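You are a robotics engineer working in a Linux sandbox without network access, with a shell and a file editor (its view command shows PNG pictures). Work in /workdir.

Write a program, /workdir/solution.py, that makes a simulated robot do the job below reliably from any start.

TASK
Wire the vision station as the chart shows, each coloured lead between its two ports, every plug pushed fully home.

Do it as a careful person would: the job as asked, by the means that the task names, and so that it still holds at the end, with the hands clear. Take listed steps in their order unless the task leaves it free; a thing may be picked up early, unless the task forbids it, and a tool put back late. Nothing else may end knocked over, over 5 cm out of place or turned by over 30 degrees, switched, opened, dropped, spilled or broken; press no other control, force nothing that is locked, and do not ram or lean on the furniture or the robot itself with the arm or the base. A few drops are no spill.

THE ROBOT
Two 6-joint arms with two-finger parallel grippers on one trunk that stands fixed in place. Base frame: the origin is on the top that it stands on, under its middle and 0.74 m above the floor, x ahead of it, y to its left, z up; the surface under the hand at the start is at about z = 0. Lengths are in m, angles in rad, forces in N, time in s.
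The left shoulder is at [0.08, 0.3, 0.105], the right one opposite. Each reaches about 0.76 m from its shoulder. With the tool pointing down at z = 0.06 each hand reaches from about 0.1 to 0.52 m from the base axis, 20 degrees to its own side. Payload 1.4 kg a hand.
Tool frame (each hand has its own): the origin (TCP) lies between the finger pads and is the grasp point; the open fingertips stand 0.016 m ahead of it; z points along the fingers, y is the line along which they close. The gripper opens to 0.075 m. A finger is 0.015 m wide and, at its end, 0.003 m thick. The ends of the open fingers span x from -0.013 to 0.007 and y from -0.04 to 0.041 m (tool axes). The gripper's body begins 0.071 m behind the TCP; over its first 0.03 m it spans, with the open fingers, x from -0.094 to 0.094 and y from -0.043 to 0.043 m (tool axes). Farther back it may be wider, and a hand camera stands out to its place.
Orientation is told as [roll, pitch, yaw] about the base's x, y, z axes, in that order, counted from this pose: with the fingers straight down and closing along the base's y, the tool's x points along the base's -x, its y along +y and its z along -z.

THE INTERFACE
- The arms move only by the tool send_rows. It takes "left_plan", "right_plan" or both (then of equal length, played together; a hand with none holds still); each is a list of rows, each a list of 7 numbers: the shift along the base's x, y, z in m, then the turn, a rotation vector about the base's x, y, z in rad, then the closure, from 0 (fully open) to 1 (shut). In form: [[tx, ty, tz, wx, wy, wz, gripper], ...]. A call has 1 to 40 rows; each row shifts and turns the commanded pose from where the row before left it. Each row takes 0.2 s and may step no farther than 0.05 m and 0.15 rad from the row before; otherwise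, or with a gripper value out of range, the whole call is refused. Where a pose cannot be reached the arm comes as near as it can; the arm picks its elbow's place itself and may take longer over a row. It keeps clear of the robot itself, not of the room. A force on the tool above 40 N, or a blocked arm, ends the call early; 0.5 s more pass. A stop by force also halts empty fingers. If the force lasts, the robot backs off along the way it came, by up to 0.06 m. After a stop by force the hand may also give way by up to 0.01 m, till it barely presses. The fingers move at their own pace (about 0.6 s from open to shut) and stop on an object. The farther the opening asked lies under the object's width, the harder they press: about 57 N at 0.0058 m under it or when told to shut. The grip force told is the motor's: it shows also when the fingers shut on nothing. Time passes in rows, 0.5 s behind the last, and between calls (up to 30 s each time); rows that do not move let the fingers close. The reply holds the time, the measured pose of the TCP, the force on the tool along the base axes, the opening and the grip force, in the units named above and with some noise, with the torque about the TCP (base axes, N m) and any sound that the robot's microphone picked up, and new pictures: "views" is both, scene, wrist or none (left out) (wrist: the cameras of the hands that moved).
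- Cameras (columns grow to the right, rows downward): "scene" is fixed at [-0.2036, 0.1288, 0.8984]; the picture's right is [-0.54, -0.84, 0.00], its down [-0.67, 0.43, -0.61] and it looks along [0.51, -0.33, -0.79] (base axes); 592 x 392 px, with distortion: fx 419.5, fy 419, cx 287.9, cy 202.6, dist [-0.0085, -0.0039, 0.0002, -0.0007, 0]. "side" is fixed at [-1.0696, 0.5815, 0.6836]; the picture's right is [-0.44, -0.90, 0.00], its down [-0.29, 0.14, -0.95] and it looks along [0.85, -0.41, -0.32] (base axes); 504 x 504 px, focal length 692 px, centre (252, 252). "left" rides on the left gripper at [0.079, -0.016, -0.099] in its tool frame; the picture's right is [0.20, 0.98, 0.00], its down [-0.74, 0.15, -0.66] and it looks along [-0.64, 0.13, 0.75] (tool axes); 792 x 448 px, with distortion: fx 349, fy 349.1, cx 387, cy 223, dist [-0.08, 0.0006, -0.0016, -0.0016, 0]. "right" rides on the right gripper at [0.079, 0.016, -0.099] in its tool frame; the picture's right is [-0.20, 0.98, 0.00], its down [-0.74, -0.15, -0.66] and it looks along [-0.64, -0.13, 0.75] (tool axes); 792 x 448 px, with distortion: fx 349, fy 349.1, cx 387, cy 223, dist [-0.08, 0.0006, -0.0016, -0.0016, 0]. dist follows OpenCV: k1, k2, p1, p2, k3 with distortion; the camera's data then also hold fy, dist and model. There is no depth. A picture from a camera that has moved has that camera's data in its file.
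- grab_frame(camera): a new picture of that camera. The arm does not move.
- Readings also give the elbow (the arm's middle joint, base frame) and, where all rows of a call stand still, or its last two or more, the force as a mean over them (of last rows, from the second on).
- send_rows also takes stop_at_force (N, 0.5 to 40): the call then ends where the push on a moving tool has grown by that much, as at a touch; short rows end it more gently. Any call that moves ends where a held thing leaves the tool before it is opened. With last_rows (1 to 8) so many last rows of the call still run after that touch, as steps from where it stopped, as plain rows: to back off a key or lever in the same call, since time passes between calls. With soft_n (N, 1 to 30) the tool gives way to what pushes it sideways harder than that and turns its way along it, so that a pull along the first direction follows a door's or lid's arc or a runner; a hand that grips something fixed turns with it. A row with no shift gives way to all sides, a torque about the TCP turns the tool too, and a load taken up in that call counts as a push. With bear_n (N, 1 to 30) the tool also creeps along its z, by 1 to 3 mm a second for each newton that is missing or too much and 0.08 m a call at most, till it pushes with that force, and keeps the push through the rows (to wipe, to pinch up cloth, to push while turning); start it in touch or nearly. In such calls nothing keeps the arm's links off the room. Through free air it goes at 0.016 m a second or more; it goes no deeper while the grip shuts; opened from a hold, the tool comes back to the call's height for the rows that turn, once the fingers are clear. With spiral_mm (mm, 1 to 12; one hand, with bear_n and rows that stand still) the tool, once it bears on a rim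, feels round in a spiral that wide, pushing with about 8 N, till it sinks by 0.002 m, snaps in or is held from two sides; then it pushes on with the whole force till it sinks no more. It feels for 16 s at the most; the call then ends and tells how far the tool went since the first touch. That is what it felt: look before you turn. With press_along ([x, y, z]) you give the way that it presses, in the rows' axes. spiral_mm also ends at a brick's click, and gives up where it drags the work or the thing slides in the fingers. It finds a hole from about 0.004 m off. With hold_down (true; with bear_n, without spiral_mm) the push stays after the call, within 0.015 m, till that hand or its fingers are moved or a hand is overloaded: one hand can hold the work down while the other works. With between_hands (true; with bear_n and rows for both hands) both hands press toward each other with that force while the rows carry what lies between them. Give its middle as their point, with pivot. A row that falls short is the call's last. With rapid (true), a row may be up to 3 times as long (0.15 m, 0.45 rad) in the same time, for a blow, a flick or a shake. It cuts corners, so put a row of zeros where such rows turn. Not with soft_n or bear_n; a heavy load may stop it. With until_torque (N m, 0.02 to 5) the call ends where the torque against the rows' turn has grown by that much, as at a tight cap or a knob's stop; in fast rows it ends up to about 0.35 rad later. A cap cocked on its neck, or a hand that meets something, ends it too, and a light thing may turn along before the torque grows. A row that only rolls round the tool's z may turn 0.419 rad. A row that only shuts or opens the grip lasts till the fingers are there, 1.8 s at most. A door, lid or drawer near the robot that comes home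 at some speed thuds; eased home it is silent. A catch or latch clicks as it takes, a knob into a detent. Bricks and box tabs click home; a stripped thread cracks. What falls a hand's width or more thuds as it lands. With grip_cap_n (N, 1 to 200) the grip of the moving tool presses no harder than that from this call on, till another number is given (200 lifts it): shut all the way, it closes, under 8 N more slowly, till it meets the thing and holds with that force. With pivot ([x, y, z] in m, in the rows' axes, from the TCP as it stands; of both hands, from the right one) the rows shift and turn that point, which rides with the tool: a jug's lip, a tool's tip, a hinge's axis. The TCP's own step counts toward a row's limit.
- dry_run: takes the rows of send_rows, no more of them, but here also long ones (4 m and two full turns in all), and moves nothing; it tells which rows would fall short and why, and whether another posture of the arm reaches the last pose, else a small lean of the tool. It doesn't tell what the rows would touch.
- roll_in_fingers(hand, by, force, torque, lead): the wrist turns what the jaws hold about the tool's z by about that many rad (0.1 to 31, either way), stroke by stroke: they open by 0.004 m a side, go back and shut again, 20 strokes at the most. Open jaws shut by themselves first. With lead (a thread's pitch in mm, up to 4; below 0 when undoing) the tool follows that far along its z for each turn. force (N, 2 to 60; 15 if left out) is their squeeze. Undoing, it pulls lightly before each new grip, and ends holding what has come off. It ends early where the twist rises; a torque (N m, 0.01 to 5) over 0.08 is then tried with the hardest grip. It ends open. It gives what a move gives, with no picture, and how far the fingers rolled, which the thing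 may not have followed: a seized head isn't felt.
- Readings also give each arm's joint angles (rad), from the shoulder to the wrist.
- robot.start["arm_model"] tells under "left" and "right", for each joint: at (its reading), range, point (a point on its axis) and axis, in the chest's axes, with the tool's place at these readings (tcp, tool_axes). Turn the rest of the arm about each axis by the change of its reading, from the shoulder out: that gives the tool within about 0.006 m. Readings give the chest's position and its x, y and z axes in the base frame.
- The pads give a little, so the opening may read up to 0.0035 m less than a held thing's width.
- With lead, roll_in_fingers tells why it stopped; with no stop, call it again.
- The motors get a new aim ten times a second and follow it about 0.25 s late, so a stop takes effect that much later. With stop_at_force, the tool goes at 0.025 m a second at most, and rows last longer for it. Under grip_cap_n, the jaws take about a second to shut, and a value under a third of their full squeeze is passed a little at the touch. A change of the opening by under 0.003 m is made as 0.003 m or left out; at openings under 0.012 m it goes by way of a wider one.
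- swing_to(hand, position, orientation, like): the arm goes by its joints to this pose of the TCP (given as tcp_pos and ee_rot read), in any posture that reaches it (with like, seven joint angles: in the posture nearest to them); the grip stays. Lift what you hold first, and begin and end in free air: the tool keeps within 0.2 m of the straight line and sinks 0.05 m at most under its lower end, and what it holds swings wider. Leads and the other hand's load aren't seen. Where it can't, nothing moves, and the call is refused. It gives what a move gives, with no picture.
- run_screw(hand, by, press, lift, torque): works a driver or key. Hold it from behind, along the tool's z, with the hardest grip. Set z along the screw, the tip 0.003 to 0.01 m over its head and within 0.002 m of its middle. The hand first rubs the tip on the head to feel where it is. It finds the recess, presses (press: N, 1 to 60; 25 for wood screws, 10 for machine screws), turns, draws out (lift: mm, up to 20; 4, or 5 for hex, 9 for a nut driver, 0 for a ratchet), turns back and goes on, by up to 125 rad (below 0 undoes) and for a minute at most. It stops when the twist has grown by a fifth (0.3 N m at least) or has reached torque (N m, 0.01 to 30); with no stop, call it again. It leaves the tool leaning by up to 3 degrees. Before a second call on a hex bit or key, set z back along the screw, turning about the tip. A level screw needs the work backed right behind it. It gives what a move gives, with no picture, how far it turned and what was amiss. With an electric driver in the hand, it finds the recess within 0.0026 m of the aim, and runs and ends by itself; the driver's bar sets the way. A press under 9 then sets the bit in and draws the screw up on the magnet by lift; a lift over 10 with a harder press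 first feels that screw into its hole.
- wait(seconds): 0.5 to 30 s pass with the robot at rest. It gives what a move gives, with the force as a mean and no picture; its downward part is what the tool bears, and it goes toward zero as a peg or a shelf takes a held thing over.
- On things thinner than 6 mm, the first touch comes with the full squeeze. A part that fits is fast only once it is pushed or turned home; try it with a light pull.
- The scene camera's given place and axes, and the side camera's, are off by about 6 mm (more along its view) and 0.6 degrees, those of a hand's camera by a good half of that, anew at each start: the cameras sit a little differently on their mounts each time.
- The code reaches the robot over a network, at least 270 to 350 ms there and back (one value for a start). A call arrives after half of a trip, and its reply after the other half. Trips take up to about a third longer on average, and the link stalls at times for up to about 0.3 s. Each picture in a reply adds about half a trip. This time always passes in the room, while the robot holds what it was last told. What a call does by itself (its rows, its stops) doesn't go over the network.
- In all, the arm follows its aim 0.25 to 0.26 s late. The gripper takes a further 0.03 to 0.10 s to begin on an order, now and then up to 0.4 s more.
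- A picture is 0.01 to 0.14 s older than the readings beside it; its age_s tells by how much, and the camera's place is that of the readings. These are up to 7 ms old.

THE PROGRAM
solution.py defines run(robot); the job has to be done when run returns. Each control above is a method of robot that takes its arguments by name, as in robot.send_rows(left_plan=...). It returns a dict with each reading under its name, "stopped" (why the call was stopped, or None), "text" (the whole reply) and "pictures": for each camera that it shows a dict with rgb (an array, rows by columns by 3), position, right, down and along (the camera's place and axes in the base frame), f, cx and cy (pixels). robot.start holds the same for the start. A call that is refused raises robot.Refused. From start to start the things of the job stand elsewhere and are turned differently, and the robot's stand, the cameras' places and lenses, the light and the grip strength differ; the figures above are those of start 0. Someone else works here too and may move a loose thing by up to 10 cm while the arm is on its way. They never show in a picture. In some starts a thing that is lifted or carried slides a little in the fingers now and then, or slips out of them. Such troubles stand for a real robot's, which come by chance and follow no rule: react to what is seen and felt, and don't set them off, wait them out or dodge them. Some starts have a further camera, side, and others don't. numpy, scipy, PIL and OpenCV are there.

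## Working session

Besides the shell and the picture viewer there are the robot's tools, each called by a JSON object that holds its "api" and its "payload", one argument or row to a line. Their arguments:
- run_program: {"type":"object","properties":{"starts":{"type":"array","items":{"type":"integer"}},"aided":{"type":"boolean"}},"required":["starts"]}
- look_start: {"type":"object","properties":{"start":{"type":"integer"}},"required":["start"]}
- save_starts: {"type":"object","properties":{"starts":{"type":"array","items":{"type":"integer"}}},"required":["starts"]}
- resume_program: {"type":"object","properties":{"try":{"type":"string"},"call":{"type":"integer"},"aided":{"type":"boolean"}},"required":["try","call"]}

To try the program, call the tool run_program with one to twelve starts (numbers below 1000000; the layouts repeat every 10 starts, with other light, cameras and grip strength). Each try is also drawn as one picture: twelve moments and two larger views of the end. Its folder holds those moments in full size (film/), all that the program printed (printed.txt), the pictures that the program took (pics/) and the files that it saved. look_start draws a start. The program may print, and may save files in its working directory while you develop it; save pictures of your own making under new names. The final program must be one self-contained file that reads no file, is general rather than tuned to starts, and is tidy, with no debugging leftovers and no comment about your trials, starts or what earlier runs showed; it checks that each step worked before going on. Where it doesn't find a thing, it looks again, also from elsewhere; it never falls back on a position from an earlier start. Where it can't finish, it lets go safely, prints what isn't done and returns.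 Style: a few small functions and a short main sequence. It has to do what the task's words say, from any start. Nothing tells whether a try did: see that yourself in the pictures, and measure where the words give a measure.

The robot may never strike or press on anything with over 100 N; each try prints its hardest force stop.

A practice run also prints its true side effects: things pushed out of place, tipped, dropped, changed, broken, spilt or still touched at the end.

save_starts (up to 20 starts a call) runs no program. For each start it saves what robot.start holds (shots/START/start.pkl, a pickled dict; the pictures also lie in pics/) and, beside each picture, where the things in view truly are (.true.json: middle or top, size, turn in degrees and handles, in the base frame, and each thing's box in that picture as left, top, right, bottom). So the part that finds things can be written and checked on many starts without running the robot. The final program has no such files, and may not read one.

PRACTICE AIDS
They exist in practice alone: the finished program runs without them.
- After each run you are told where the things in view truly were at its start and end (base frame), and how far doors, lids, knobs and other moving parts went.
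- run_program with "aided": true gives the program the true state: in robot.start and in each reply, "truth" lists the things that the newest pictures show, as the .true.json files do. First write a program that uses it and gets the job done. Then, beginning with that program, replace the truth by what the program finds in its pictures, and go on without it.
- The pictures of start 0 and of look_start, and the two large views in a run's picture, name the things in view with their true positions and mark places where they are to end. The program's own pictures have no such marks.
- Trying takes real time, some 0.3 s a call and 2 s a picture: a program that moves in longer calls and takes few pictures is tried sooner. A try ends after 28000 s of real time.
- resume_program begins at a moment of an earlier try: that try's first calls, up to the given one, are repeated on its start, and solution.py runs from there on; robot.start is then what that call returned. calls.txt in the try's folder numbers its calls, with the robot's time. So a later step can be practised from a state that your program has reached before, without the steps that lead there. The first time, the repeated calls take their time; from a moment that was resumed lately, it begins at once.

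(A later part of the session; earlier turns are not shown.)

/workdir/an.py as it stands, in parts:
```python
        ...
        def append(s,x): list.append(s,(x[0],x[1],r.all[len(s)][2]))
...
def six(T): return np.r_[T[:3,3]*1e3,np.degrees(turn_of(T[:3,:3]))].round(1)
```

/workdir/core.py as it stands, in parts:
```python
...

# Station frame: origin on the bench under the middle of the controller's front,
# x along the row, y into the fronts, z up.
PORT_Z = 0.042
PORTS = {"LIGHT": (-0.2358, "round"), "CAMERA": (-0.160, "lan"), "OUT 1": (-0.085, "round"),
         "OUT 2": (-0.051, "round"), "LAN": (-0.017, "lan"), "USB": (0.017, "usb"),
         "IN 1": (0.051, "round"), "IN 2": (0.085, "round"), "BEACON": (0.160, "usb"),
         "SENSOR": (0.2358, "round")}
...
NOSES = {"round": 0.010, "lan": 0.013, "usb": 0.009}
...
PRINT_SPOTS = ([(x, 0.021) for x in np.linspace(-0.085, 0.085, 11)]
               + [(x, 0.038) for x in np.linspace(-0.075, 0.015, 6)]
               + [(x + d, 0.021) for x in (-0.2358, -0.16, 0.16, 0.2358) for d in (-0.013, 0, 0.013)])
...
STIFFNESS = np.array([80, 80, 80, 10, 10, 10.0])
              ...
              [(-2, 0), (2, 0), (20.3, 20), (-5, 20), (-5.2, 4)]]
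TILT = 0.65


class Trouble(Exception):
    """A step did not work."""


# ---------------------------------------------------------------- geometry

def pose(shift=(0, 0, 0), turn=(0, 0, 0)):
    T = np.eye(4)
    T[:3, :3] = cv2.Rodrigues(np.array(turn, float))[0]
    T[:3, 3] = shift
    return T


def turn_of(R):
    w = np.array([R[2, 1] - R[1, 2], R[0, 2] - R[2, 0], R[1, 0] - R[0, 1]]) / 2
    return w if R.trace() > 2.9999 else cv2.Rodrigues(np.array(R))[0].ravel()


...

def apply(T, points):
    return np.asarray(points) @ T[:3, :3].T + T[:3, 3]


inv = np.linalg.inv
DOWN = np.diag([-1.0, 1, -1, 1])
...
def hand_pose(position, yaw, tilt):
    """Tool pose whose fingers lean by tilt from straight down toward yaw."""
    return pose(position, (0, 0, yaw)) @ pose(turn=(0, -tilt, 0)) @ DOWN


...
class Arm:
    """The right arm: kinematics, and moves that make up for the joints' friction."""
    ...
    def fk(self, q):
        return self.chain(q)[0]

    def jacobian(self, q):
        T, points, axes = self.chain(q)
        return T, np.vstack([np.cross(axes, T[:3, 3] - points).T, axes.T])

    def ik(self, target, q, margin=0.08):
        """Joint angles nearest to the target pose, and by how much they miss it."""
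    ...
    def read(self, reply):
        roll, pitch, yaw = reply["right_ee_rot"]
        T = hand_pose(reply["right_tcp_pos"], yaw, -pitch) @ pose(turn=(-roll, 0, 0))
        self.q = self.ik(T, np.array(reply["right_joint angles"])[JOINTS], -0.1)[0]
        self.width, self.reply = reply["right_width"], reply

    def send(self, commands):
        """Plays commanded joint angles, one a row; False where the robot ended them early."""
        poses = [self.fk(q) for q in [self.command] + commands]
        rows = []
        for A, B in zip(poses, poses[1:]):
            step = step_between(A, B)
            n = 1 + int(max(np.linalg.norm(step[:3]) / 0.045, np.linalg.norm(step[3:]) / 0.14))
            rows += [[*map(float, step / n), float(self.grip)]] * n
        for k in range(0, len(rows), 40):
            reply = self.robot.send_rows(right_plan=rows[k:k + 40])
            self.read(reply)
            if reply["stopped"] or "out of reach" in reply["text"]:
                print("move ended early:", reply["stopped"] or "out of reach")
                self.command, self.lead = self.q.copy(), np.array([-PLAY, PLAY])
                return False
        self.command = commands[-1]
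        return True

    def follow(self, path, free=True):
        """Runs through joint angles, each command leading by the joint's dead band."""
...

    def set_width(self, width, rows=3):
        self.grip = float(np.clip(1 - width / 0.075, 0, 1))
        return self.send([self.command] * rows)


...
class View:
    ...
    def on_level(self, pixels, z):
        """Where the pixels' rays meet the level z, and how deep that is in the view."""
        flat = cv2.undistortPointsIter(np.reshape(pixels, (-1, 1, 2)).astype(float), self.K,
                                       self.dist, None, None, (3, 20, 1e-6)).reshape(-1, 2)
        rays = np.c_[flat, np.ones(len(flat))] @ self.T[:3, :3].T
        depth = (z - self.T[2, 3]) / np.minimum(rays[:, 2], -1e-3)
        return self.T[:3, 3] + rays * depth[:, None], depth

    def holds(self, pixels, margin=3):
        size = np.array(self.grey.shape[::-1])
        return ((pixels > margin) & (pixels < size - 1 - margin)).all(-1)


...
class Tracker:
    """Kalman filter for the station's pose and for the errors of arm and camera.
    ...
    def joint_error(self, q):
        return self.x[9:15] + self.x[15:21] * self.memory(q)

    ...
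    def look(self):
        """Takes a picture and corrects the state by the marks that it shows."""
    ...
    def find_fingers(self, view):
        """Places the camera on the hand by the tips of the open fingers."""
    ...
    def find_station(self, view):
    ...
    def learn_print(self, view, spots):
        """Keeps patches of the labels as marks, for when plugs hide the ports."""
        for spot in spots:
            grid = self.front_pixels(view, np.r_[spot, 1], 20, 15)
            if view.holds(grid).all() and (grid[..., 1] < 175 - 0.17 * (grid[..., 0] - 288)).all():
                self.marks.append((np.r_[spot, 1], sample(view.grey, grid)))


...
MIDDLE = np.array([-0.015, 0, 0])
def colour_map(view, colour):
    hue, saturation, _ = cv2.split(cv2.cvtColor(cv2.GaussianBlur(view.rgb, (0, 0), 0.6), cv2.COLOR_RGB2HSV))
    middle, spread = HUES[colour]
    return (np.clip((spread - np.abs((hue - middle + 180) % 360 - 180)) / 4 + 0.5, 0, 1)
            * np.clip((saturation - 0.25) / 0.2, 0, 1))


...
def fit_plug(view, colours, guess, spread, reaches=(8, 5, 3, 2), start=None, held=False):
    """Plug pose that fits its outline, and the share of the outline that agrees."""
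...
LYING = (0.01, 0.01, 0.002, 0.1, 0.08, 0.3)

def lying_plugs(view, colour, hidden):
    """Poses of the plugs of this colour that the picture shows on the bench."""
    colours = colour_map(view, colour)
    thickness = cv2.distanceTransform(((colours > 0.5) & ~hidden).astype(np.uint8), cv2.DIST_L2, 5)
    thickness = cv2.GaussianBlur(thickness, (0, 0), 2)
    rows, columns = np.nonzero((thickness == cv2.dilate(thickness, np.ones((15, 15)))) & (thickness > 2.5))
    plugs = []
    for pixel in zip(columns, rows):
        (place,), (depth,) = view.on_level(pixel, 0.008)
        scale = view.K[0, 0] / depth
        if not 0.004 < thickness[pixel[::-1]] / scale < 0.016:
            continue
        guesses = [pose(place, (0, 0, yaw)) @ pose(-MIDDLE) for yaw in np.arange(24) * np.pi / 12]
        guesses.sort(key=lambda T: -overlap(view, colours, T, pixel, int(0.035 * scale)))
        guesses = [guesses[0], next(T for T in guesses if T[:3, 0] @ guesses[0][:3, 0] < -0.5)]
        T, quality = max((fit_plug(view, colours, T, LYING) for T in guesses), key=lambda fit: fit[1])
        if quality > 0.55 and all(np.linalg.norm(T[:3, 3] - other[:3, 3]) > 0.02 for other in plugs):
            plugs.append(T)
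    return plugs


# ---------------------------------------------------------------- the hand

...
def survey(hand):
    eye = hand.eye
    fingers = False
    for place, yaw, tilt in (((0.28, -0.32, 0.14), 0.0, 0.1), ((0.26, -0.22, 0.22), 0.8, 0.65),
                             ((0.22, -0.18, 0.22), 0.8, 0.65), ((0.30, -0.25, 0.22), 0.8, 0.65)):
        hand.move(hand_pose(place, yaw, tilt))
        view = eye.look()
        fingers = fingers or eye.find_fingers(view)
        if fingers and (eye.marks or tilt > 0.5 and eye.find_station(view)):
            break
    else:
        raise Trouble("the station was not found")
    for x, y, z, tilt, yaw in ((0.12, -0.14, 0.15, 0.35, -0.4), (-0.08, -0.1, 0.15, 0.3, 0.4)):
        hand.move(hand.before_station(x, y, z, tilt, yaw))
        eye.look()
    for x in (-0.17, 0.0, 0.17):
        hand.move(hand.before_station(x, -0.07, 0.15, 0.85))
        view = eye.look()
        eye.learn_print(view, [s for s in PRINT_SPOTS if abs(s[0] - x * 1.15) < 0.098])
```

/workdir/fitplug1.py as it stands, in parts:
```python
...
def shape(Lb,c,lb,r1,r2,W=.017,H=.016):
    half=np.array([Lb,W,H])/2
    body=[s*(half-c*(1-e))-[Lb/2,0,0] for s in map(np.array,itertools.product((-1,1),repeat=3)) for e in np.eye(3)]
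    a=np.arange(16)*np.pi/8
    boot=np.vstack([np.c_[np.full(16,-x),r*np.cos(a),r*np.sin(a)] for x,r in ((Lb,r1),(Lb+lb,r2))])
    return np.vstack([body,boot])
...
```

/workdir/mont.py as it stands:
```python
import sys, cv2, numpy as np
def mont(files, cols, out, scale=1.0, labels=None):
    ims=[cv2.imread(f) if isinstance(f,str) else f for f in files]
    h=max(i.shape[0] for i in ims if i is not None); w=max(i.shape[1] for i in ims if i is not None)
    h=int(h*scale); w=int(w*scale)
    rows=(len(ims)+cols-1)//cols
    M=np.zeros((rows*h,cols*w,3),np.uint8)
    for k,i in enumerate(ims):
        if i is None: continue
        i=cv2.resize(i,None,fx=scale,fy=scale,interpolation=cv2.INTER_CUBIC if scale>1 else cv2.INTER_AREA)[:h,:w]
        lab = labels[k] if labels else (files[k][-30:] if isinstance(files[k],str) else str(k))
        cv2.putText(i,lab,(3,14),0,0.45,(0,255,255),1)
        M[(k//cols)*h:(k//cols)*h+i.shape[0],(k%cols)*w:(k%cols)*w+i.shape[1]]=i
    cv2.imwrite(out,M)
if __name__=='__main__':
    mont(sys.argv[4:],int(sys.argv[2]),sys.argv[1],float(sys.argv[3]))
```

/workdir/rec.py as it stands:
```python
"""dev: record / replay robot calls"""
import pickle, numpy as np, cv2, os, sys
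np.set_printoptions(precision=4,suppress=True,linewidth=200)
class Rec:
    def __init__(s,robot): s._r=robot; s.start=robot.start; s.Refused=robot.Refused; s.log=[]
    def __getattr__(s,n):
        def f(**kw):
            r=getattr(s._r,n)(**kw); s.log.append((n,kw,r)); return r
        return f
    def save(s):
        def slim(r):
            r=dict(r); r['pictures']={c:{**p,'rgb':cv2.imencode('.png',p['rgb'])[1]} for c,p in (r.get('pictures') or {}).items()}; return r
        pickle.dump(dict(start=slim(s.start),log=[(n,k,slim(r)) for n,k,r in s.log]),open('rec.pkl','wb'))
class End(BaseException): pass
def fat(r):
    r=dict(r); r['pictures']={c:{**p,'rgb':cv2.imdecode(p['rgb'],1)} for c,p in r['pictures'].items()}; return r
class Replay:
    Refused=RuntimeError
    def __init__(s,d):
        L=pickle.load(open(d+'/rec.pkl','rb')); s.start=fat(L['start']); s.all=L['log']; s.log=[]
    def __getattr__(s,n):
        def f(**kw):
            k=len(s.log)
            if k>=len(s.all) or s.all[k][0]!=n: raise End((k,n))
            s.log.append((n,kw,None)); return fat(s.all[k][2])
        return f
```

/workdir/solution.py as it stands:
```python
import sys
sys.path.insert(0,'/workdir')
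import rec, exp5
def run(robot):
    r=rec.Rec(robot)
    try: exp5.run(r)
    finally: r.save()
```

View /workdir/tmp/m.png

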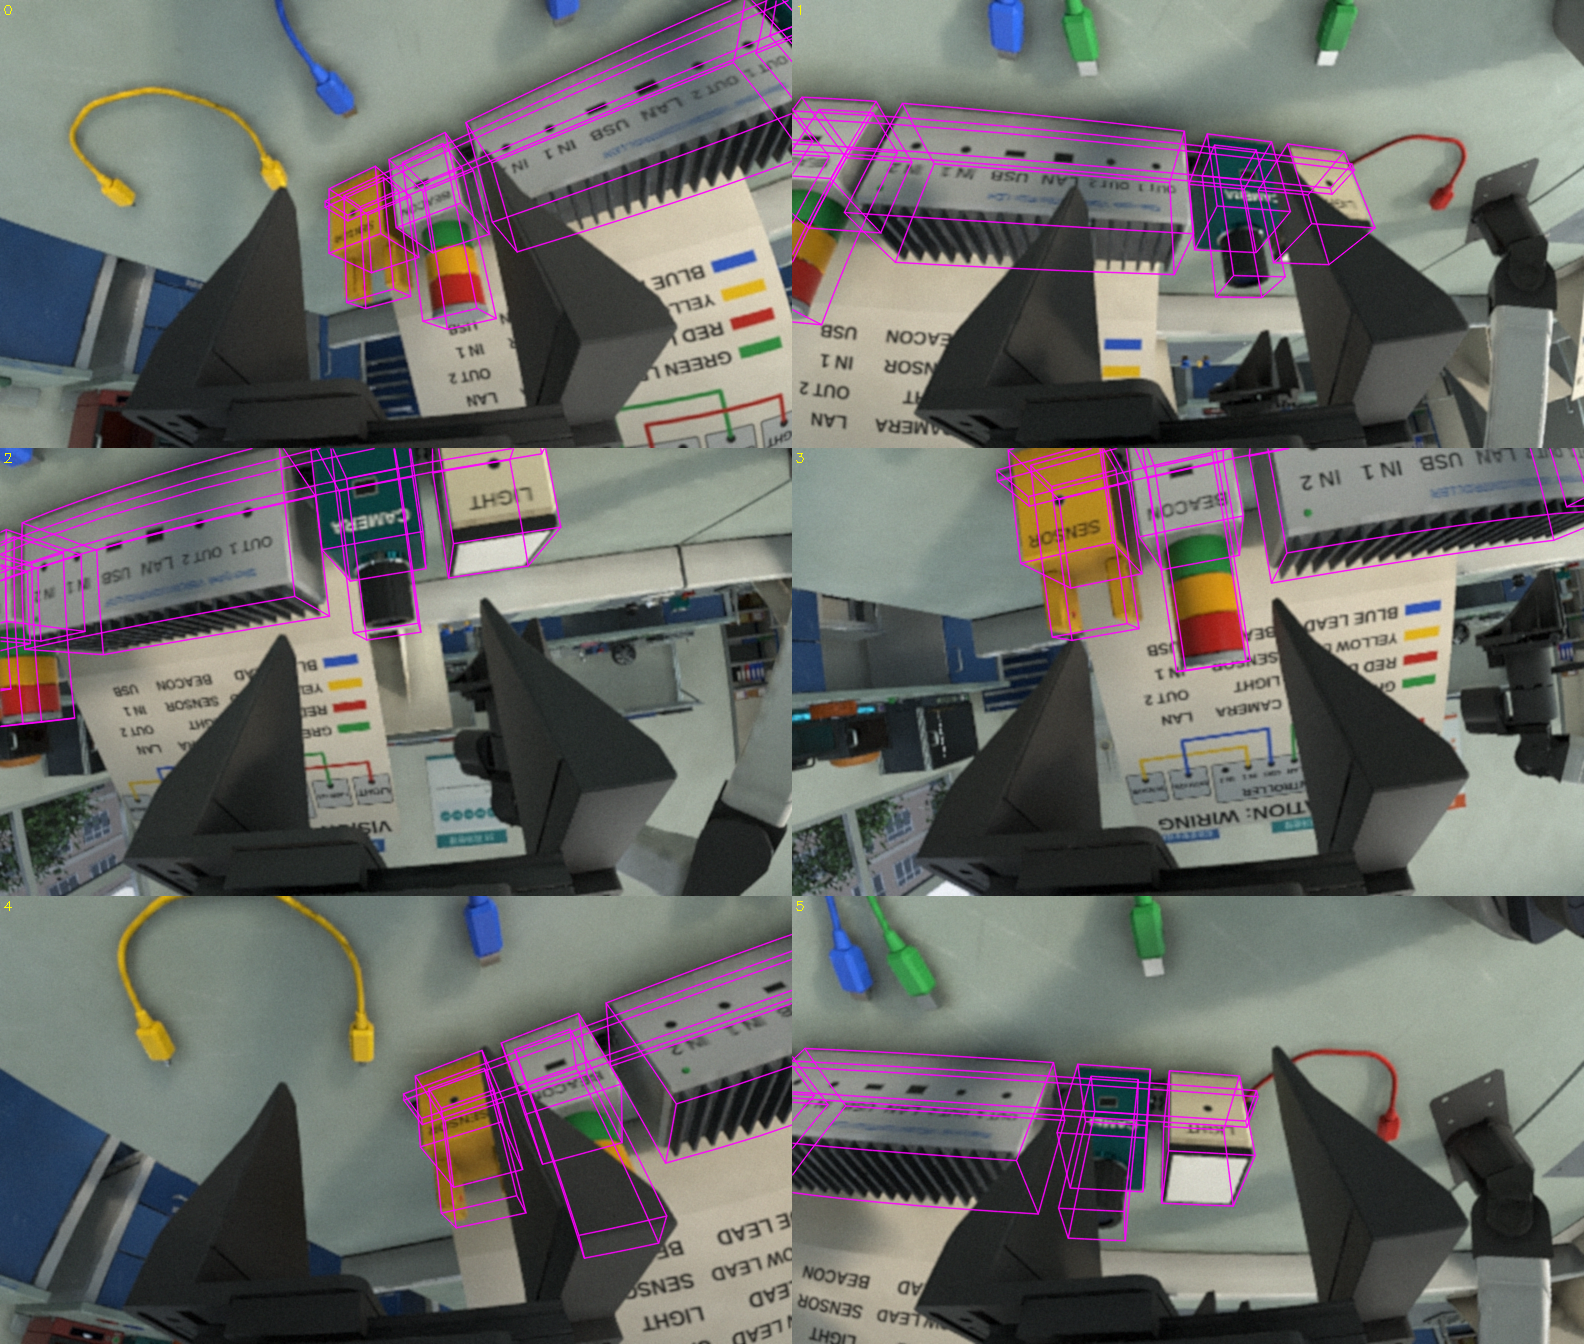

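```bash
cd /workdir && cp core.py tmp/core_v1.py && python3 - <<'EOF'
s=open('core.py').read()
s=s[:s.index('# ---------------------------------------------------------------- the hand')]
s=s.replace('''# Station frame: origin''','''CHART = {"green": ("CAMERA", "LAN"), "blue": ("USB", "BEACON"),
         "red": ("LIGHT", "OUT 2"), "yellow": ("IN 1", "SENSOR")}

# Station frame: origin''',1)
s=s.replace('''TILT = 0.65
''','''TILT = 0.65

# Boxes in the station frame (x from, to, y from, to, top): the units, their rail, the chart.
BOXES = [(-0.266, -0.206, 0, 0.07, 0.085), (-0.19, -0.13, 0, 0.07, 0.075),
         (-0.18, -0.14, 0.012, 0.055, 0.125), (-0.11, 0.11, 0, 0.07, 0.1),
         (0.13, 0.19, 0, 0.07, 0.075), (0.138, 0.182, 0.012, 0.058, 0.155),
         (0.206, 0.266, 0, 0.07, 0.075), (0.21, 0.262, 0.02, 0.05, 0.12),
         (-0.285, 0.285, 0.015, 0.055, 0.008), (-0.24, 0.36, 0.11, 0.4, 0.39)]
# Posts in the base frame (x, y, radius, top): the camera mast and the feet of both arms.
POSTS = np.array([(0, 0, 0.048, 0.04), (0, 0, 0.03, 0.09), (-0.01, 0, 0.018, 0.2),
                  (0.06, -0.3, 0.05, 0.12), (0.06, 0.3, 0.07, 0.4)])
# Balls in the tool frame (x, y, z, radius): a finger, from its pad; the gripper, camera and wrist.
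FINGER = np.array([(0.004, 0.002, 0.013, 0.003), (-0.01, 0.003, 0, 0.003), (0.004, 0.008, -0.015, 0.004),
                   (-0.022, 0.004, -0.016, 0.003), (-0.033, 0.004, -0.031, 0.003),
                   (-0.047, 0.004, -0.051, 0.004), (-0.09, 0.004, -0.076, 0.004),
                   (0, 0.014, -0.04, 0.006), (0, 0.02, -0.062, 0.007), (-0.035, 0.018, -0.064, 0.008)])
GRIPPER = np.array([(x, y, -0.085, 0.012) for x in (-0.01, -0.045, -0.08) for y in (-0.036, 0.036)]
                   + [(0.08, 0.016, -0.101, 0.025), (0.03, 0.01, -0.12, 0.015),
                      (-0.044, 0, -0.13, 0.032), (-0.11, 0, -0.175, 0.045)])
''',1)
s=s.replace('''def apply(T, points):''','''def raised(T, height):
    return pose((0, 0, height)) @ T


def apply(T, points):''',1)
s=s.replace('''    def send(self, commands):
        """Plays commanded joint angles, one a row; False where the robot ended them early."""
        poses''','''    def rows(self, commands):
        poses''',1)
s=s.replace('''            rows += [[*map(float, step / n), float(self.grip)]] * n
        for k''','''            rows += [[*map(float, step / n), float(self.grip)]] * n
        return rows

    def can_follow(self, path):
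        """Whether the robot's own check lets the arm through these joint angles."""
        rows = self.rows(path[::-2][::-1])[:40]
        return "fall short" not in self.robot.dry_run(right_plan=rows)["text"]

    def send(self, commands):
        """Plays commanded joint angles, one a row; False where the robot ended them early."""
        rows = self.rows(commands)
        for k''',1)
s=s.replace('''    def set_width(self, width, rows=3):
        self.grip = float(np.clip(1 - width / 0.075, 0, 1))
        return self.send([self.command] * rows)''','''    def press(self, q, point, force):
        """Holds the joints at q, leaning on them so that the tool bears on a point with this force."""
        T, J = self.jacobian(q)
        return J.T @ np.r_[force, np.cross(point - T[:3, 3], force)] / STIFFNESS

    def set_width(self, width, rows=0):
        self.grip = float(np.clip(1 - width / 0.075, 0, 1))
        if rows:
            self.send([self.command] * rows)''',1)
s=s.replace('''def lying_plugs(view, colour, hidden):
    """Poses of the plugs of this colour that the picture shows on the bench."""
    colours = colour_map(view, colour)
    thickness = cv2.distanceTransform(((colours > 0.5) & ~hidden).astype(np.uint8), cv2.DIST_L2, 5)
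''','''def lying_plugs(view, colours):
    """Poses of the plugs that the colour map shows on the bench."""
    thickness = cv2.distanceTransform((colours > 0.5).astype(np.uint8), cv2.DIST_L2, 5)
''',1)
open('core.py','w').write(s)
EOF
cat >> core.py <<'EOF'
def levelled(plug):
    """The plug's pose without the roll and pitch that the fit gave it."""
    x, y, z = apply(plug, MIDDLE)
    return pose((x, y, np.clip(z, 0.006, 0.016)), (0, 0, np.arctan2(plug[1, 0], plug[0, 0]))) @ pose(-MIDDLE)


def cable_points(view, colours):
    """Points along the middle of the cable that the colour map shows on the bench."""
    thickness = cv2.distanceTransform((colours > 0.5).astype(np.uint8), cv2.DIST_L2, 5)
    rows, columns = np.nonzero((thickness >= 1.9) & (thickness > cv2.dilate(thickness, np.ones((3, 3))) - 0.5))
    if not len(rows):
        return np.zeros((0, 3))
    points, depth = view.on_level(np.c_[columns, rows], 0.003)
    return points[thickness[rows, columns] * depth / view.K[0, 0] < 0.005]


# ---------------------------------------------------------------- the hand

class Hand:
    """Moves the true tool, as the tracker knows it, clear of the room."""

    def __init__(self, robot):
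        self.arm = Arm(robot)
        self.eye = Tracker(self.arm)
        self.seated = set()
        self.held = None

    def before_station(self, x, y, z, tilt, yaw=0.0):
        return self.eye.station() @ hand_pose((x, y, z), np.pi / 2 + yaw, tilt)

    def socket(self, port, gap=0.0):
        """Pose of a plug that stands this far out of the port."""
        return self.eye.station() @ pose((PORTS[port][0], -gap, PORT_Z), (0, 0, np.pi / 2))

    def boxes(self):
        return BOXES + [(PORTS[port][0] - 0.009, PORTS[port][0] + 0.009, -0.05, 0, 0.05)
                        for port in self.seated]

    def clearance(self, T, width, held=None):
        """Least distance from the room of the hand at pose T, and of the plug that it holds."""
        finger = FINGER + (0, width / 2, 0, 0)
        balls = np.vstack([GRIPPER, finger, finger * (1, -1, 1, 1)])
        if held is not None:
            balls = np.vstack([balls, np.c_[apply(held, [(0.006, 0, 0), (-0.01, 0, 0)]), (0.006, 0.01)]])
        points = apply(T, balls[:, :3])[:, None]
        x, y, z = np.moveaxis(apply(inv(self.eye.station()), points), -1, 0)
        x0, x1, y0, y1, top = np.transpose(self.boxes())
        beside = np.hypot(x - np.clip(x, x0, x1), y - np.clip(y, y0, y1))
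        around = np.maximum(np.linalg.norm(points[..., :2] - POSTS[:, :2], axis=2) - POSTS[:, 2], 0)
        gaps = np.hypot(np.hstack([beside, around]), np.maximum(z - np.r_[top, POSTS[:, 3]], 0))
        return (gaps - balls[:, 3:]).min()

    def posture(self, T):
        """True joint angles for the pose; None where it is out of reach."""
        q, miss = self.arm.ik(T, self.arm.q0)
        return q if miss < 0.001 else None

    def room_at(self, T, width):
        room = self.clearance(T, width)
        return room if room < 0 or self.posture(T) is not None else -1

    def as_read(self, q):
        return q - self.eye.joint_error(q - self.eye.x[9:15])

    def line(self, start, end, pace):
        """Joint angles from start to end that keep the TCP on a straight line."""
        a, b = self.arm.fk(start)[:3, 3], self.arm.fk(end)[:3, 3]
        n = 1 + int(max(np.linalg.norm(b - a), np.abs(end - start).max() / 5) / pace)
        path = []
        for t in np.arange(1, n + 1) / n:
            T = self.arm.fk(start + t * (end - start))
            T[:3, 3] = a + t * (b - a)
            path.append(self.arm.ik(T, start + t * (end - start))[0])
        return path

    def move(self, target, pace=0.01, free=True):
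        """Goes straight to a pose that is near, or known to have a clear way."""
        q = self.arm.q + self.eye.joint_error(self.arm.q)
        path = self.line(q, self.arm.ik(target, q)[0], pace)
        if not self.arm.follow([self.as_read(q) for q in path], free):
            raise Trouble("the arm was stopped")

    def settle(self, target, tolerance, weights=(1, 1, 1)):
        for _ in range(4):
            self.move(target, 0.005)
            if np.linalg.norm((self.eye.tool() - target)[:3, 3] * weights) < tolerance:
                break

    def detours(self, goal):
        """Ways to the goal: straight, or drawn back from the station and lifted."""
        yield [goal]
        station = self.eye.station()
        for lift, back in ((0.08, 0.2), (0.08, -0.06), (0.08, -0.09), (0.13, 0.2), (0.13, -0.08), (0.17, -0.1)):
            ends = [inv(station) @ T for T in (self.eye.tool(), goal)]
            for T in ends:
                T[1:3, 3] = min(T[1, 3], back), max(T[2, 3], lift)
            first, second = (station @ T for T in ends)
            middle = self.before_station(np.clip(np.mean(ends, 0)[0, 3], -0.15, 0.2), -0.08, lift, 0.4)
            yield from ([first, goal], [second, goal], [first, second, goal], [first, middle, goal], [middle, goal])

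    def route(self, goal):
        """Joint angles of a clear way to the goal; None where there is none."""
        width = max(self.arm.width, 0.075 * (1 - self.arm.grip))
        needed = min(0.006, *(self.clearance(T, width, self.held) - 0.002 for T in (self.eye.tool(), goal)))
        for way in self.detours(goal) if self.room_at(goal, width) > 0 else ():
            postures = [self.arm.q + self.eye.joint_error(self.arm.q), *map(self.posture, way)]
            if any(q is None for q in postures):
                continue
            path = [q for ends in zip(postures, postures[1:]) for q in self.line(*ends, 0.025)]
            if all(self.clearance(self.arm.fk(q), width, self.held) > needed for q in path):
                path = [self.as_read(q) for q in path]
                if self.arm.can_follow(path):
                    return path
        return None

    def go(self, goal):
        """Goes to the pose by a clear way; False where there is none."""
        path = self.route(goal)
        if path and not self.arm.follow(path):
            raise Trouble("the arm was stopped")
        return bool(path)

    def bench_colours(self, view, colour):
        """Colour map of the picture without the station and the room around the bench."""
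        rows, columns = np.mgrid[:view.grey.shape[0]:4, :view.grey.shape[1]:4]
        ends = view.on_level(np.c_[columns.ravel(), rows.ravel()], 0.0)[0]
        shown = (np.linalg.norm(ends[:, :2] - POSTS[3, :2], axis=1) < 0.8) & (ends[:, 0] > -0.15) & (ends[:, 1] > -0.7)
        origin, ends = (apply(inv(self.eye.station()), p) for p in (view.T[:3, 3], ends))
        for x0, x1, y0, y1, top in self.boxes():
            bottom = 0.032 if y0 < 0 else -0.01
            near, far = np.sort((np.array([[[x0, y0, bottom]], [[x1, y1, top]]]) - origin) / (ends - origin), axis=0)
            shown &= near.max(1) > np.minimum(far.min(1), 1)
        shown = cv2.erode(shown.reshape(rows.shape).astype(np.uint8), np.ones((2, 2)))
        return colour_map(view, colour) * cv2.resize(shown, view.grey.shape[::-1], interpolation=cv2.INTER_NEAREST)


# ---------------------------------------------------------------- finding

def survey(hand):
    """Finds the station, and learns its print and the arm's errors from several sides."""
    eye = hand.eye
    fingers = False
    for place, yaw, tilt in (((0.28, -0.32, 0.14), 0.0, 0.1), ((0.26, -0.22, 0.22), 0.8, 0.65),
                             ((0.22, -0.18, 0.22), 0.8, 0.65), ((0.30, -0.25, 0.22), 0.8, 0.65)):
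        hand.move(hand_pose(place, yaw, tilt), 0.025)
        view = eye.look()
        fingers = fingers or eye.find_fingers(view)
        if fingers and (eye.marks or tilt > 0.5 and eye.find_station(view)):
            break
    else:
        raise Trouble("the station was not found")
    for x, y, z, tilt, yaw in ((0.12, -0.14, 0.15, 0.35, -0.4), (-0.08, -0.1, 0.15, 0.3, 0.4)):
        hand.move(hand.before_station(x, y, z, tilt, yaw), 0.025)
        eye.look()
    for x in (-0.17, 0.0, 0.17):
        hand.move(hand.before_station(x, -0.07, 0.15, 0.85), 0.025)
        eye.learn_print(eye.look(), [s for s in PRINT_SPOTS if abs(s[0] - x * 1.15) < 0.098])


# Where the hand stands to search the bench (x, y, z, tilt, yaw), by the x that it then looks at.
LOOKOUTS = [(-0.42, (-0.3, -0.04, 0.13, 0.3, 0.3)), (-0.26, (-0.18, -0.09, 0.14, 0.1, 0.4)),
            (-0.09, (-0.08, -0.13, 0.13, -0.1, 0.0)), (0.1, (0.1, -0.14, 0.13, -0.1, 0.0)),
            (0.3, (0.24, -0.13, 0.13, 0.1, -0.5)), (0.44, (0.33, -0.08, 0.14, 0.35, -0.3)),
            (-0.6, (-0.08, -0.13, 0.13, 0.0, 1.3)), (0.6, (0.1, -0.2, 0.13, 0.0, -1.3))]


def search(hand, colour, ports):
    """Looks over the bench until a plug for each port is seen; returns plugs and cable points."""
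    hand.arm.set_width(0.034)
    expected = 1.3 * np.mean([PORTS[port][0] for port in ports])
    plugs, cable = [], np.zeros((0, 3))
    for _, lookout in sorted(LOOKOUTS, key=lambda entry: abs(entry[0] - expected)):
        if hand.go(hand.before_station(*lookout)):
            view = hand.eye.look()
            colours = hand.bench_colours(view, colour)
            cable = np.vstack([cable, cable_points(view, colours)])
            plugs += [levelled(T) for T in lying_plugs(view, colours)
                      if all(np.linalg.norm(T[:3, 3] - other[:3, 3]) > 0.035 for other in plugs)]
            if len(plugs) >= len(ports):
                break
    return plugs, cable


# ---------------------------------------------------------------- handling

OPENING, HOVER = 0.034, 0.04
HELD = (0.003, 0.001, 0.003, 0.012, 0.14, 0.012)
SEATED = (0.004, 0.0005, 0.0005, 0.01, 0.015, 0.01)


def grasp(tilt, facing=False):
    """Tool pose in the plug's frame; the hand leans back over the cable, or over the nose."""
    return hand_pose((-0.01 if facing else -0.02, 0, 0.01), np.pi * facing, tilt)


def room_to_pick(hand, T):
    return min(hand.room_at(T, OPENING), hand.room_at(raised(T, HOVER), OPENING))


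def room_to_insert(hand, port, hold):
    return min(hand.room_at(hand.socket(port, gap) @ hold, 0.024) for gap in (0, 0.024))


def direct_grasps(hand, plug, port):
    """Grasps that serve both to pick the plug up and to push it in, with their cost."""
    for tilt in np.arange(0.35, 0.9, 0.05):
        room = min(room_to_pick(hand, plug @ grasp(tilt)), room_to_insert(hand, port, grasp(tilt)))
        if room > 0.001:
            yield 0.1 * abs(tilt - TILT) + 10 * max(0.006 - room, 0), grasp(tilt)


def close_on(hand, target, thinnest, thickest):
    hand.move(target, 0.004, free=False)
    hand.arm.set_width(0, rows=5)
    if not thinnest < hand.arm.width < thickest:
        raise Trouble("the fingers did not close on it")


def pick(hand, colour, plug, hold):
    """From above the plug: finds it again, takes it and lifts it."""
    view = hand.eye.look()
    near = [T for T in lying_plugs(view, hand.bench_colours(view, colour))
            if np.linalg.norm(T[:3, 3] - plug[:3, 3]) < 0.02 and T[:3, 0] @ plug[:3, 0] > 0.93]
    if not near:
        raise Trouble("the plug is no longer where it was")
    plug = levelled(near[0])
    hand.settle(raised(plug @ hold, 0.012), 0.002)
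    view = hand.eye.look()
    T, quality = fit_plug(view, colour_map(view, colour), plug, LYING)
    plug = levelled(T) if quality > 0.5 else plug
    close_on(hand, plug @ hold, 0.013, 0.0185)
    hand.held = inv(hold)
    hand.move(raised(plug @ hold, 0.05))


def see_held(hand, colour):
    """Measures how the plug sits in the fingers."""
    view = hand.eye.look()
    if hand.arm.width < 0.012:
        raise Trouble("the plug slipped out")
    tool, colours = hand.eye.tool(), colour_map(view, colour)
    x, _, z = apply(hand.held, MIDDLE)
    pitch = np.arctan2(-hand.held[2, 0], hand.held[0, 0])
    guess = tool @ pose((x, 0, z), (0, pitch, 0)) @ pose(turn=(np.pi, 0, 0)) @ pose(-MIDDLE)
    T, quality = fit_plug(view, colours, guess, HELD, held=True)
    if quality < 0.75:
        starts = [(dx, 0, dz, 0, turn, 0) for dx in (-0.004, 0.004) for dz in (-0.004, 0.004) for turn in (-0.25, 0.25)]
        T, quality = max([(T, quality)] + [fit_plug(view, colours, guess, HELD, start=start, held=True)
                                           for start in starts], key=lambda fit: fit[1])
    if quality > 0.5:
        hand.held = inv(tool) @ T
    return quality > 0.5


def plug_place(hand, port):
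    """Where the held plug stands, seen from its seat: inward, sideways, up."""
    return (inv(hand.socket(port)) @ hand.eye.tool() @ hand.held)[:3, 3]


def aim(hand, colour, port):
    """Brings the nose into the port's mouth."""
    nose = NOSES[PORTS[port][1]]
    hand.move(hand.socket(port, nose + 0.011) @ inv(hand.held))
    see_held(hand, colour)
    for gap in (0.004, 0.003, 0.0025, 0.002):
        hand.move(hand.socket(port, nose + gap) @ inv(hand.held), 0.004)
        if np.hypot(*plug_place(hand, port)[1:]) < 0.001:
            break
    hand.move(hand.socket(port, nose - 0.004) @ inv(hand.held), 0.004, free=False)


def push(hand, port):
    """Pushes along the port ever harder until the plug snaps home."""
    arm, nose, snapped = hand.arm, NOSES[PORTS[port][1]], False
    for force in (3, 7, 13, 19, 24, 30):
        depth = plug_place(hand, port)[0]
        if snapped or force > 7 and depth < 0.002 - nose:
            break
        target = hand.socket(port, max(-depth - 0.003, 0))
        q = arm.ik(target @ inv(hand.held), arm.q)[0]
        command = hand.as_read(q) + arm.press(q, target[:3, 3], force * target[:3, 0])
        arm.send([command] * 3)
        snapped = "snap" in arm.reply.get("heard", "")
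    arm.send([arm.q] * 2)
    return snapped or plug_place(hand, port)[0] > -0.0015


def release(hand, width):
    hand.arm.set_width(width, rows=3)
    hand.held = None
    hand.move(raised(hand.eye.tool(), HOVER))


def seat_of(hand, view, colour, port):
    """How far the picture shows the plug out of its port; None where it shows no plug there."""
    T, quality = fit_plug(view, colour_map(view, colour), hand.socket(port), SEATED)
    return -(inv(hand.socket(port)) @ T)[0, 3] if quality > 0.4 else None


def insert(hand, colour, port):
    """Carries the held plug to its port, pushes it home and lets go."""
    if not see_held(hand, colour):
        raise Trouble("the plug is not seen in the fingers")
    if not hand.go(raised(hand.socket(port, 0.024), 0.03) @ inv(hand.held)):
        raise Trouble("there is no way to the port")
    for _ in range(4):
        see_held(hand, colour)
        if room_to_insert(hand, port, inv(hand.held)) < 0:
            raise Trouble("the plug has slid in the fingers")
        aim(hand, colour, port)
        if push(hand, port):
            release(hand, 0.026)
            hand.seated.add(port)
            return
        hand.move(hand.socket(port, 0.024) @ inv(hand.held), 0.004, free=False)
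    raise Trouble("the plug does not go in")


def rests(hand, ports):
    """Poses on the bench, in front of these ports, where a plug can be put down."""
    xs = [PORTS[port][0] for port in ports]
    for yaw, y, x in itertools.product((0, -0.7, 0.7, -1.4, 1.4), (-0.08, -0.11), np.linspace(*xs, 5)[[2, 1, 3, 0, 4]]):
        yield hand.eye.station() @ pose((x, y, 0.009), (0, 0, np.pi / 2 + yaw))


def put_down(hand, colour):
    """Lays the held plug on the bench, nose toward the station if it can."""
    for rest in rests(hand, CHART[colour]):
        T = rest @ inv(hand.held)
        if room_to_pick(hand, T) > 0.008 and hand.go(raised(T, 0.05)):
            hand.move(T, free=False)
            break
    release(hand, OPENING)


def connect(hand, colour, ports, plugs, cable):
    """Plugs in one end, if any lies so that it can be taken straight to its port."""
    options = []
    for plug in plugs:
        cable_on_left = len(cable) and apply(inv(plug), cable)[:, 1].mean() > 0
        port = ports[-1 if cable_on_left else 0]
        x, y, _ = apply(inv(hand.eye.station()), plug[:3, 3])
        options += [(cost + abs(x) / 2 - min(y, 0), plug, port, hold) for cost, hold in direct_grasps(hand, plug, port)]
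    for _, plug, port, hold in sorted(options, key=lambda option: option[0])[:8]:
        if hand.go(raised(plug @ hold, HOVER)):
            pick(hand, colour, plug, hold)
            insert(hand, colour, port)
            return True
    return False


def bring_plug(hand, colour, plugs):
    """Moves a plug that lies awkwardly to the front of the station, with any grasp."""
    for facing, tilt, plug in itertools.product((False, True), (0.3, 0.6, 0.1, 0.9, -0.2), plugs):
        hold = grasp(tilt, facing)
        if room_to_pick(hand, plug @ hold) > 0.002 and hand.go(raised(plug @ hold, HOVER)):
            pick(hand, colour, plug, hold)
            see_held(hand, colour)
            put_down(hand, colour)
            return True
    return False


def tow(hand, colour, ports, plugs, cable):
    """Draws the lead to the front of the station by its cable."""
    for port in set(CHART[colour]) - set(ports):
        cable = cable[np.linalg.norm(cable - hand.socket(port)[:3, 3], axis=1) > 0.15]
    x = np.mean([PORTS[port][0] for port in CHART[colour]])
    goal = apply(hand.eye.station(), (0.7 * x, -0.16, 0))
    for point in sorted(cable[::5], key=lambda p: -np.linalg.norm(p - goal)):
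        around = cable[np.linalg.norm(cable - point, axis=1) < 0.012]
        if len(around) < 8 or any(np.linalg.norm(apply(T, MIDDLE) - point) < 0.05 for T in plugs):
            continue
        along = np.linalg.svd(around - around.mean(0))[2][0]
        for tilt, sign in itertools.product((0.2, 0.5, 0.8), (1, -1)):
            yaw = np.arctan2(sign * along[1], sign * along[0])
            start, end = (hand_pose((*p[:2], 0.015), yaw, tilt) for p in (around.mean(0), goal))
            if (min(room_to_pick(hand, T) for T in (start, end)) > 0.008 and hand.go(raised(start, HOVER))):
                close_on(hand, start, 0.001, 0.008)
                hand.move(raised(start, HOVER))
                if hand.go(raised(end, HOVER)):
                    hand.move(raised(end, 0.005))
                release(hand, OPENING)
                return True
    return False


def recover(hand, colour):
    """Frees the hand after a step that failed."""
    try:
        if hand.held is not None and hand.arm.width > 0.012:
            put_down(hand, colour)
        else:
            release(hand, OPENING if hand.eye.tool()[2, 3] < 0.1 else 0.026)
    except Trouble:
        hand.held = None
        hand.arm.set_width(OPENING, rows=3)


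def wire(hand, colour):
    for _ in range(8):
        ports = [port for port in CHART[colour] if port not in hand.seated]
        if not ports:
            return
        try:
            plugs, cable = search(hand, colour, ports)
            if not (connect(hand, colour, ports, plugs, cable) or bring_plug(hand, colour, plugs)
                    or tow(hand, colour, ports, plugs, cable)):
                return
        except Trouble as trouble:
            print(f"{colour} lead: {trouble}")
            recover(hand, colour)


def inspect(hand):
    """Looks at the seated plugs and strikes off those that are not home."""
    for colour, ports in CHART.items():
        for port in hand.seated.intersection(ports):
            hand.arm.set_width(0.05)
            if hand.go(hand.before_station(PORTS[port][0], -0.03, 0.11, 0.4)):
                gap = seat_of(hand, hand.eye.look(), colour, port)
                print(port, gap)


def run(robot):
    hand = Hand(robot)
    survey(hand)
    for colour in CHART:
        wire(hand, colour)
    inspect(hand)
    hand.go(hand.before_station(0, -0.12, 0.15, 0.3))
    print("seated", hand.seated)
EOF
cat > exp6.py <<'EOF'
"""dev: core.run with logging"""
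import core, functools, time
from core import *
from an import six
def stp(hand,T):
    S=inv(hand.eye.station())@T; return '(%.0f %.0f %.0f y%.0f)'%(*(S[:3,3]*1e3),np.degrees(np.arctan2(S[1,0],S[0,0]))-90)
def tilt(hold): return round(float(np.arctan2(abs(hold[0,2]),-hold[2,2])),2)
R=None
def P(*a): print('[%d]'%len(R.log),*a)
def wrap(obj,name,pre=None,post=None):
    f=getattr(obj,name,None)
    if f is None: return
    @functools.wraps(f)
    def g(*a,**k):
        if pre: pre(*a,**k)
        r=f(*a,**k)
        if post: post(r,*a,**k)
        return r
    setattr(obj,name,g)
wrap(core,'search',post=lambda r,h,c,ports,*a:P('search',c,ports,[stp(h,T) for T in r[0]],len(r[1])))
wrap(core,'pick',pre=lambda h,c,p,hold:P(' pick',stp(h,p),'tilt',tilt(hold)),post=lambda r,h,*a:P('  width',h.arm.width))
wrap(core,'see_held',post=lambda r,h,*a:P('  held',r,six(grasp(TILT)@h.held),'seen',h.eye.seen))
wrap(core,'insert',pre=lambda h,c,port:P(' insert',port))
PORT=[None]
def prepush(h,port): PORT[0]=(h,port); P('  aimed',(plug_place(h,port)*1e3).round(1))
def postpush(r,h,port): PORT[0]=None; P('  PUSH',port,r,(plug_place(h,port)*1e3).round(1))
wrap(core,'push',pre=prepush,post=postpush)
def postsend(r,arm,*a,**k):
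    if PORT[0]:
        h,port=PORT[0]; P('     ',(plug_place(h,port)*1e3).round(1),'F',(np.array(arm.reply['right_wrist_force'])@h.socket(port)[:3,:3]).round(1),arm.reply.get('heard',''))
    elif arm.reply.get('heard'): P('HEARD',arm.reply['heard'])
wrap(core.Arm,'send',post=postsend)
for n in ('put_down','bring_plug','tow','recover','inspect'): wrap(core,n,pre=lambda *a,n=n,**k:P(' >',n))
wrap(core.Hand,'route',post=lambda r,h,goal:r is None and P('  no route',stp(h,goal@DOWN)))
wrap(core.Arm,'can_follow',post=lambda r,arm,*a:r or P('  dry run refuses',R.log[-1][2]['text'][:150]))
def run(robot):
    global R; R=robot; t=time.process_time()
    core.run(robot); print('cpu',round(time.process_time()-t))
EOF
sed -i 's/exp5/exp6/g' solution.py; python3 -c "import exp6"
```

```text
(no output)
```

{"api": "run_program", "payload": {
  "starts": [0],
  "aided": true
}}

```text
start 0: the program ran to its end; ended at 825 s after 668 calls; force stops 0; side effects: none; picture: runs/010_start0/film.png
truly, at the start (base frame, m): green lead middle [0.198, -0.113, 0.004]; green plug middle [0.287, -0.18, 0.008], turned -81.0 degrees; green plug middle [0.26, -0.022, 0.008], turned -81.0 degrees; red lead middle [0.113, 0.071, 0.004]; red plug middle [0.205, 0.012, 0.008], turned -75.0 degrees; red plug middle [0.165, 0.167, 0.008], turned -75.0 degrees; yellow lead middle [0.563, -0.522, 0.004]; yellow plug middle [0.517, -0.423, 0.008], turned -22.0 degrees; yellow plug middle [0.665, -0.483, 0.008], turned -22.0 degrees; blue lead middle [0.425, -0.33, 0.004]; blue plug middle [0.379, -0.231, 0.008], turned -22.0 degrees; blue plug middle [0.527, -0.292, 0.008], turned -22.0 degrees; wiring chart middle [0.617, -0.042, 0.191], turned -55.0 degrees; leaflet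 middle [0.821, 0.284, 0.133], turned 135.0 degrees
truly, at the end (base frame, m): green lead middle [0.185, -0.11, 0.004]; green plug middle [0.287, -0.178, 0.008], turned -84.0 degrees; green plug middle [0.22, 0.003, 0.008], turned -61.0 degrees; red lead middle [0.1, 0.086, 0.004]; red plug middle [0.182, 0.02, 0.008], turned -80.0 degrees; red plug middle [0.167, 0.169, 0.008], turned -87.0 degrees; yellow lead middle [0.554, -0.506, 0.004]; yellow plug middle [0.509, -0.4, 0.008], turned -21.0 degrees; yellow plug middle [0.665, -0.481, 0.008], turned -32.0 degrees; blue lead middle [0.406, -0.319, 0.004]; blue plug middle [0.341, -0.221, 0.008], turned -10.0 degrees; blue plug middle [0.525, -0.289, 0.008], turned -37.0 degrees; wiring chart middle [0.617, -0.042, 0.191], turned -55.0 degrees; leaflet middle [0.821, 0.284, 0.133], turned 135.0 degrees
 -44 63 y1)
yellow lead: there is no way to the port
[549]  > recover
[549]  > put_down
[554] search yellow ['IN 1', 'SENSOR'] ['(271 -115 9 y26)', '(432 -53 6 y19)'] 215
[556]  pick (271 -115 9 y26) tilt 0.65
[565]   width 0.0161
[565]  insert IN 1
[566]   held True [   0.7    0.8   -0.1 -179.2   -0.8   -0.7] seen 24
[566]   no route (51 -45 62 y-0)
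yellow lead: there is no way to the port
[566]  > recover
[566]  > put_down
[571] search yellow ['IN 1', 'SENSOR'] ['(260 -125 6 y27)', '(430 -51 6 y18)'] 304
[573]  pick (260 -125 6 y27) tilt 0.65
[581]   width 0.0161
[581]  insert IN 1
[582]   held True [   0.8    1.2    1.4 -179.6   -2.3   -1.1] seen 21
[582]   no route (50 -45 63 y1)
yellow lead: there is no way to the port
[582]  > recover
[582]  > put_down
[587] search yellow ['IN 1', 'SENSOR'] ['(274 -117 7 y23)', '(432 -53 6 y17)'] 291
[589]  pick (274 -117 7 y23) tilt 0.65
[598]   width 0.0161
[598]  insert IN 1
[599]   held True [  0.7   1.3   2.3 179.7   2.1   2.9] seen 27
[599]   no route (50 -44 64 y2)
yellow lead: there is no way to the port
[599]  > recover
[599]  > put_down
[604] search yellow ['IN 1', 'SENSOR'] ['(270 -114 8 y24)', '(430 -53 6 y19)'] 283
[606]  pick (270 -114 8 y24) tilt 0.65
[614]   width 0.0161
[614]  insert IN 1
[615]   held True [  -0.3    0.8    0.3 -179.4   -0.8   -2. ] seen 27
[615]   no route (51 -43 62 y0)
yellow lead: there is no way to the port
[615]  > recover
[615]  > put_down
[620] search yellow ['IN 1', 'SENSOR'] ['(268 -114 9 y26)', '(431 -53 7 y20)'] 245
[622]  pick (268 -114 9 y26) tilt 0.65
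[631]   width 0.0161
[631]  insert IN 1
[632]   held True [  -0.2    0.8   -1.  -179.5   -0.9    1.3] seen 25
[632]   no route (50 -44 61 y0)
yellow lead: there is no way to the port
[632]  > recover
[632]  > put_down
[637] search yellow ['IN 1', 'SENSOR'] ['(257 -116 8 y28)', '(433 -52 6 y17)'] 287
[639]  pick (257 -116 8 y28) tilt 0.65
[648]   width 0.0161
[648]  insert IN 1
[649]   held True [  -0.3    1.     0.5 -179.3   -1.7    0.6] seen 19
[649]   no route (50 -44 63 y1)
yellow lead: there is no way to the port
[649]  > recover
[649]  > put_down
[654] search yellow ['IN 1', 'SENSOR'] ['(258 -113 7 y24)', '(433 -52 6 y13)'] 286
[656]  pick (258 -113 7 y24) tilt 0.65
[663]   width 0.0161
[663]  insert IN 1
[664]   held True [  -0.5    1.1    1.  -179.8   -1.3    2.2] seen 26
[664]   no route (50 -44 63 y1)
yellow lead: there is no way to the port
[664]  > recover
[664]  > put_down
[666]  > inspect
seated set()
cpu 56
```

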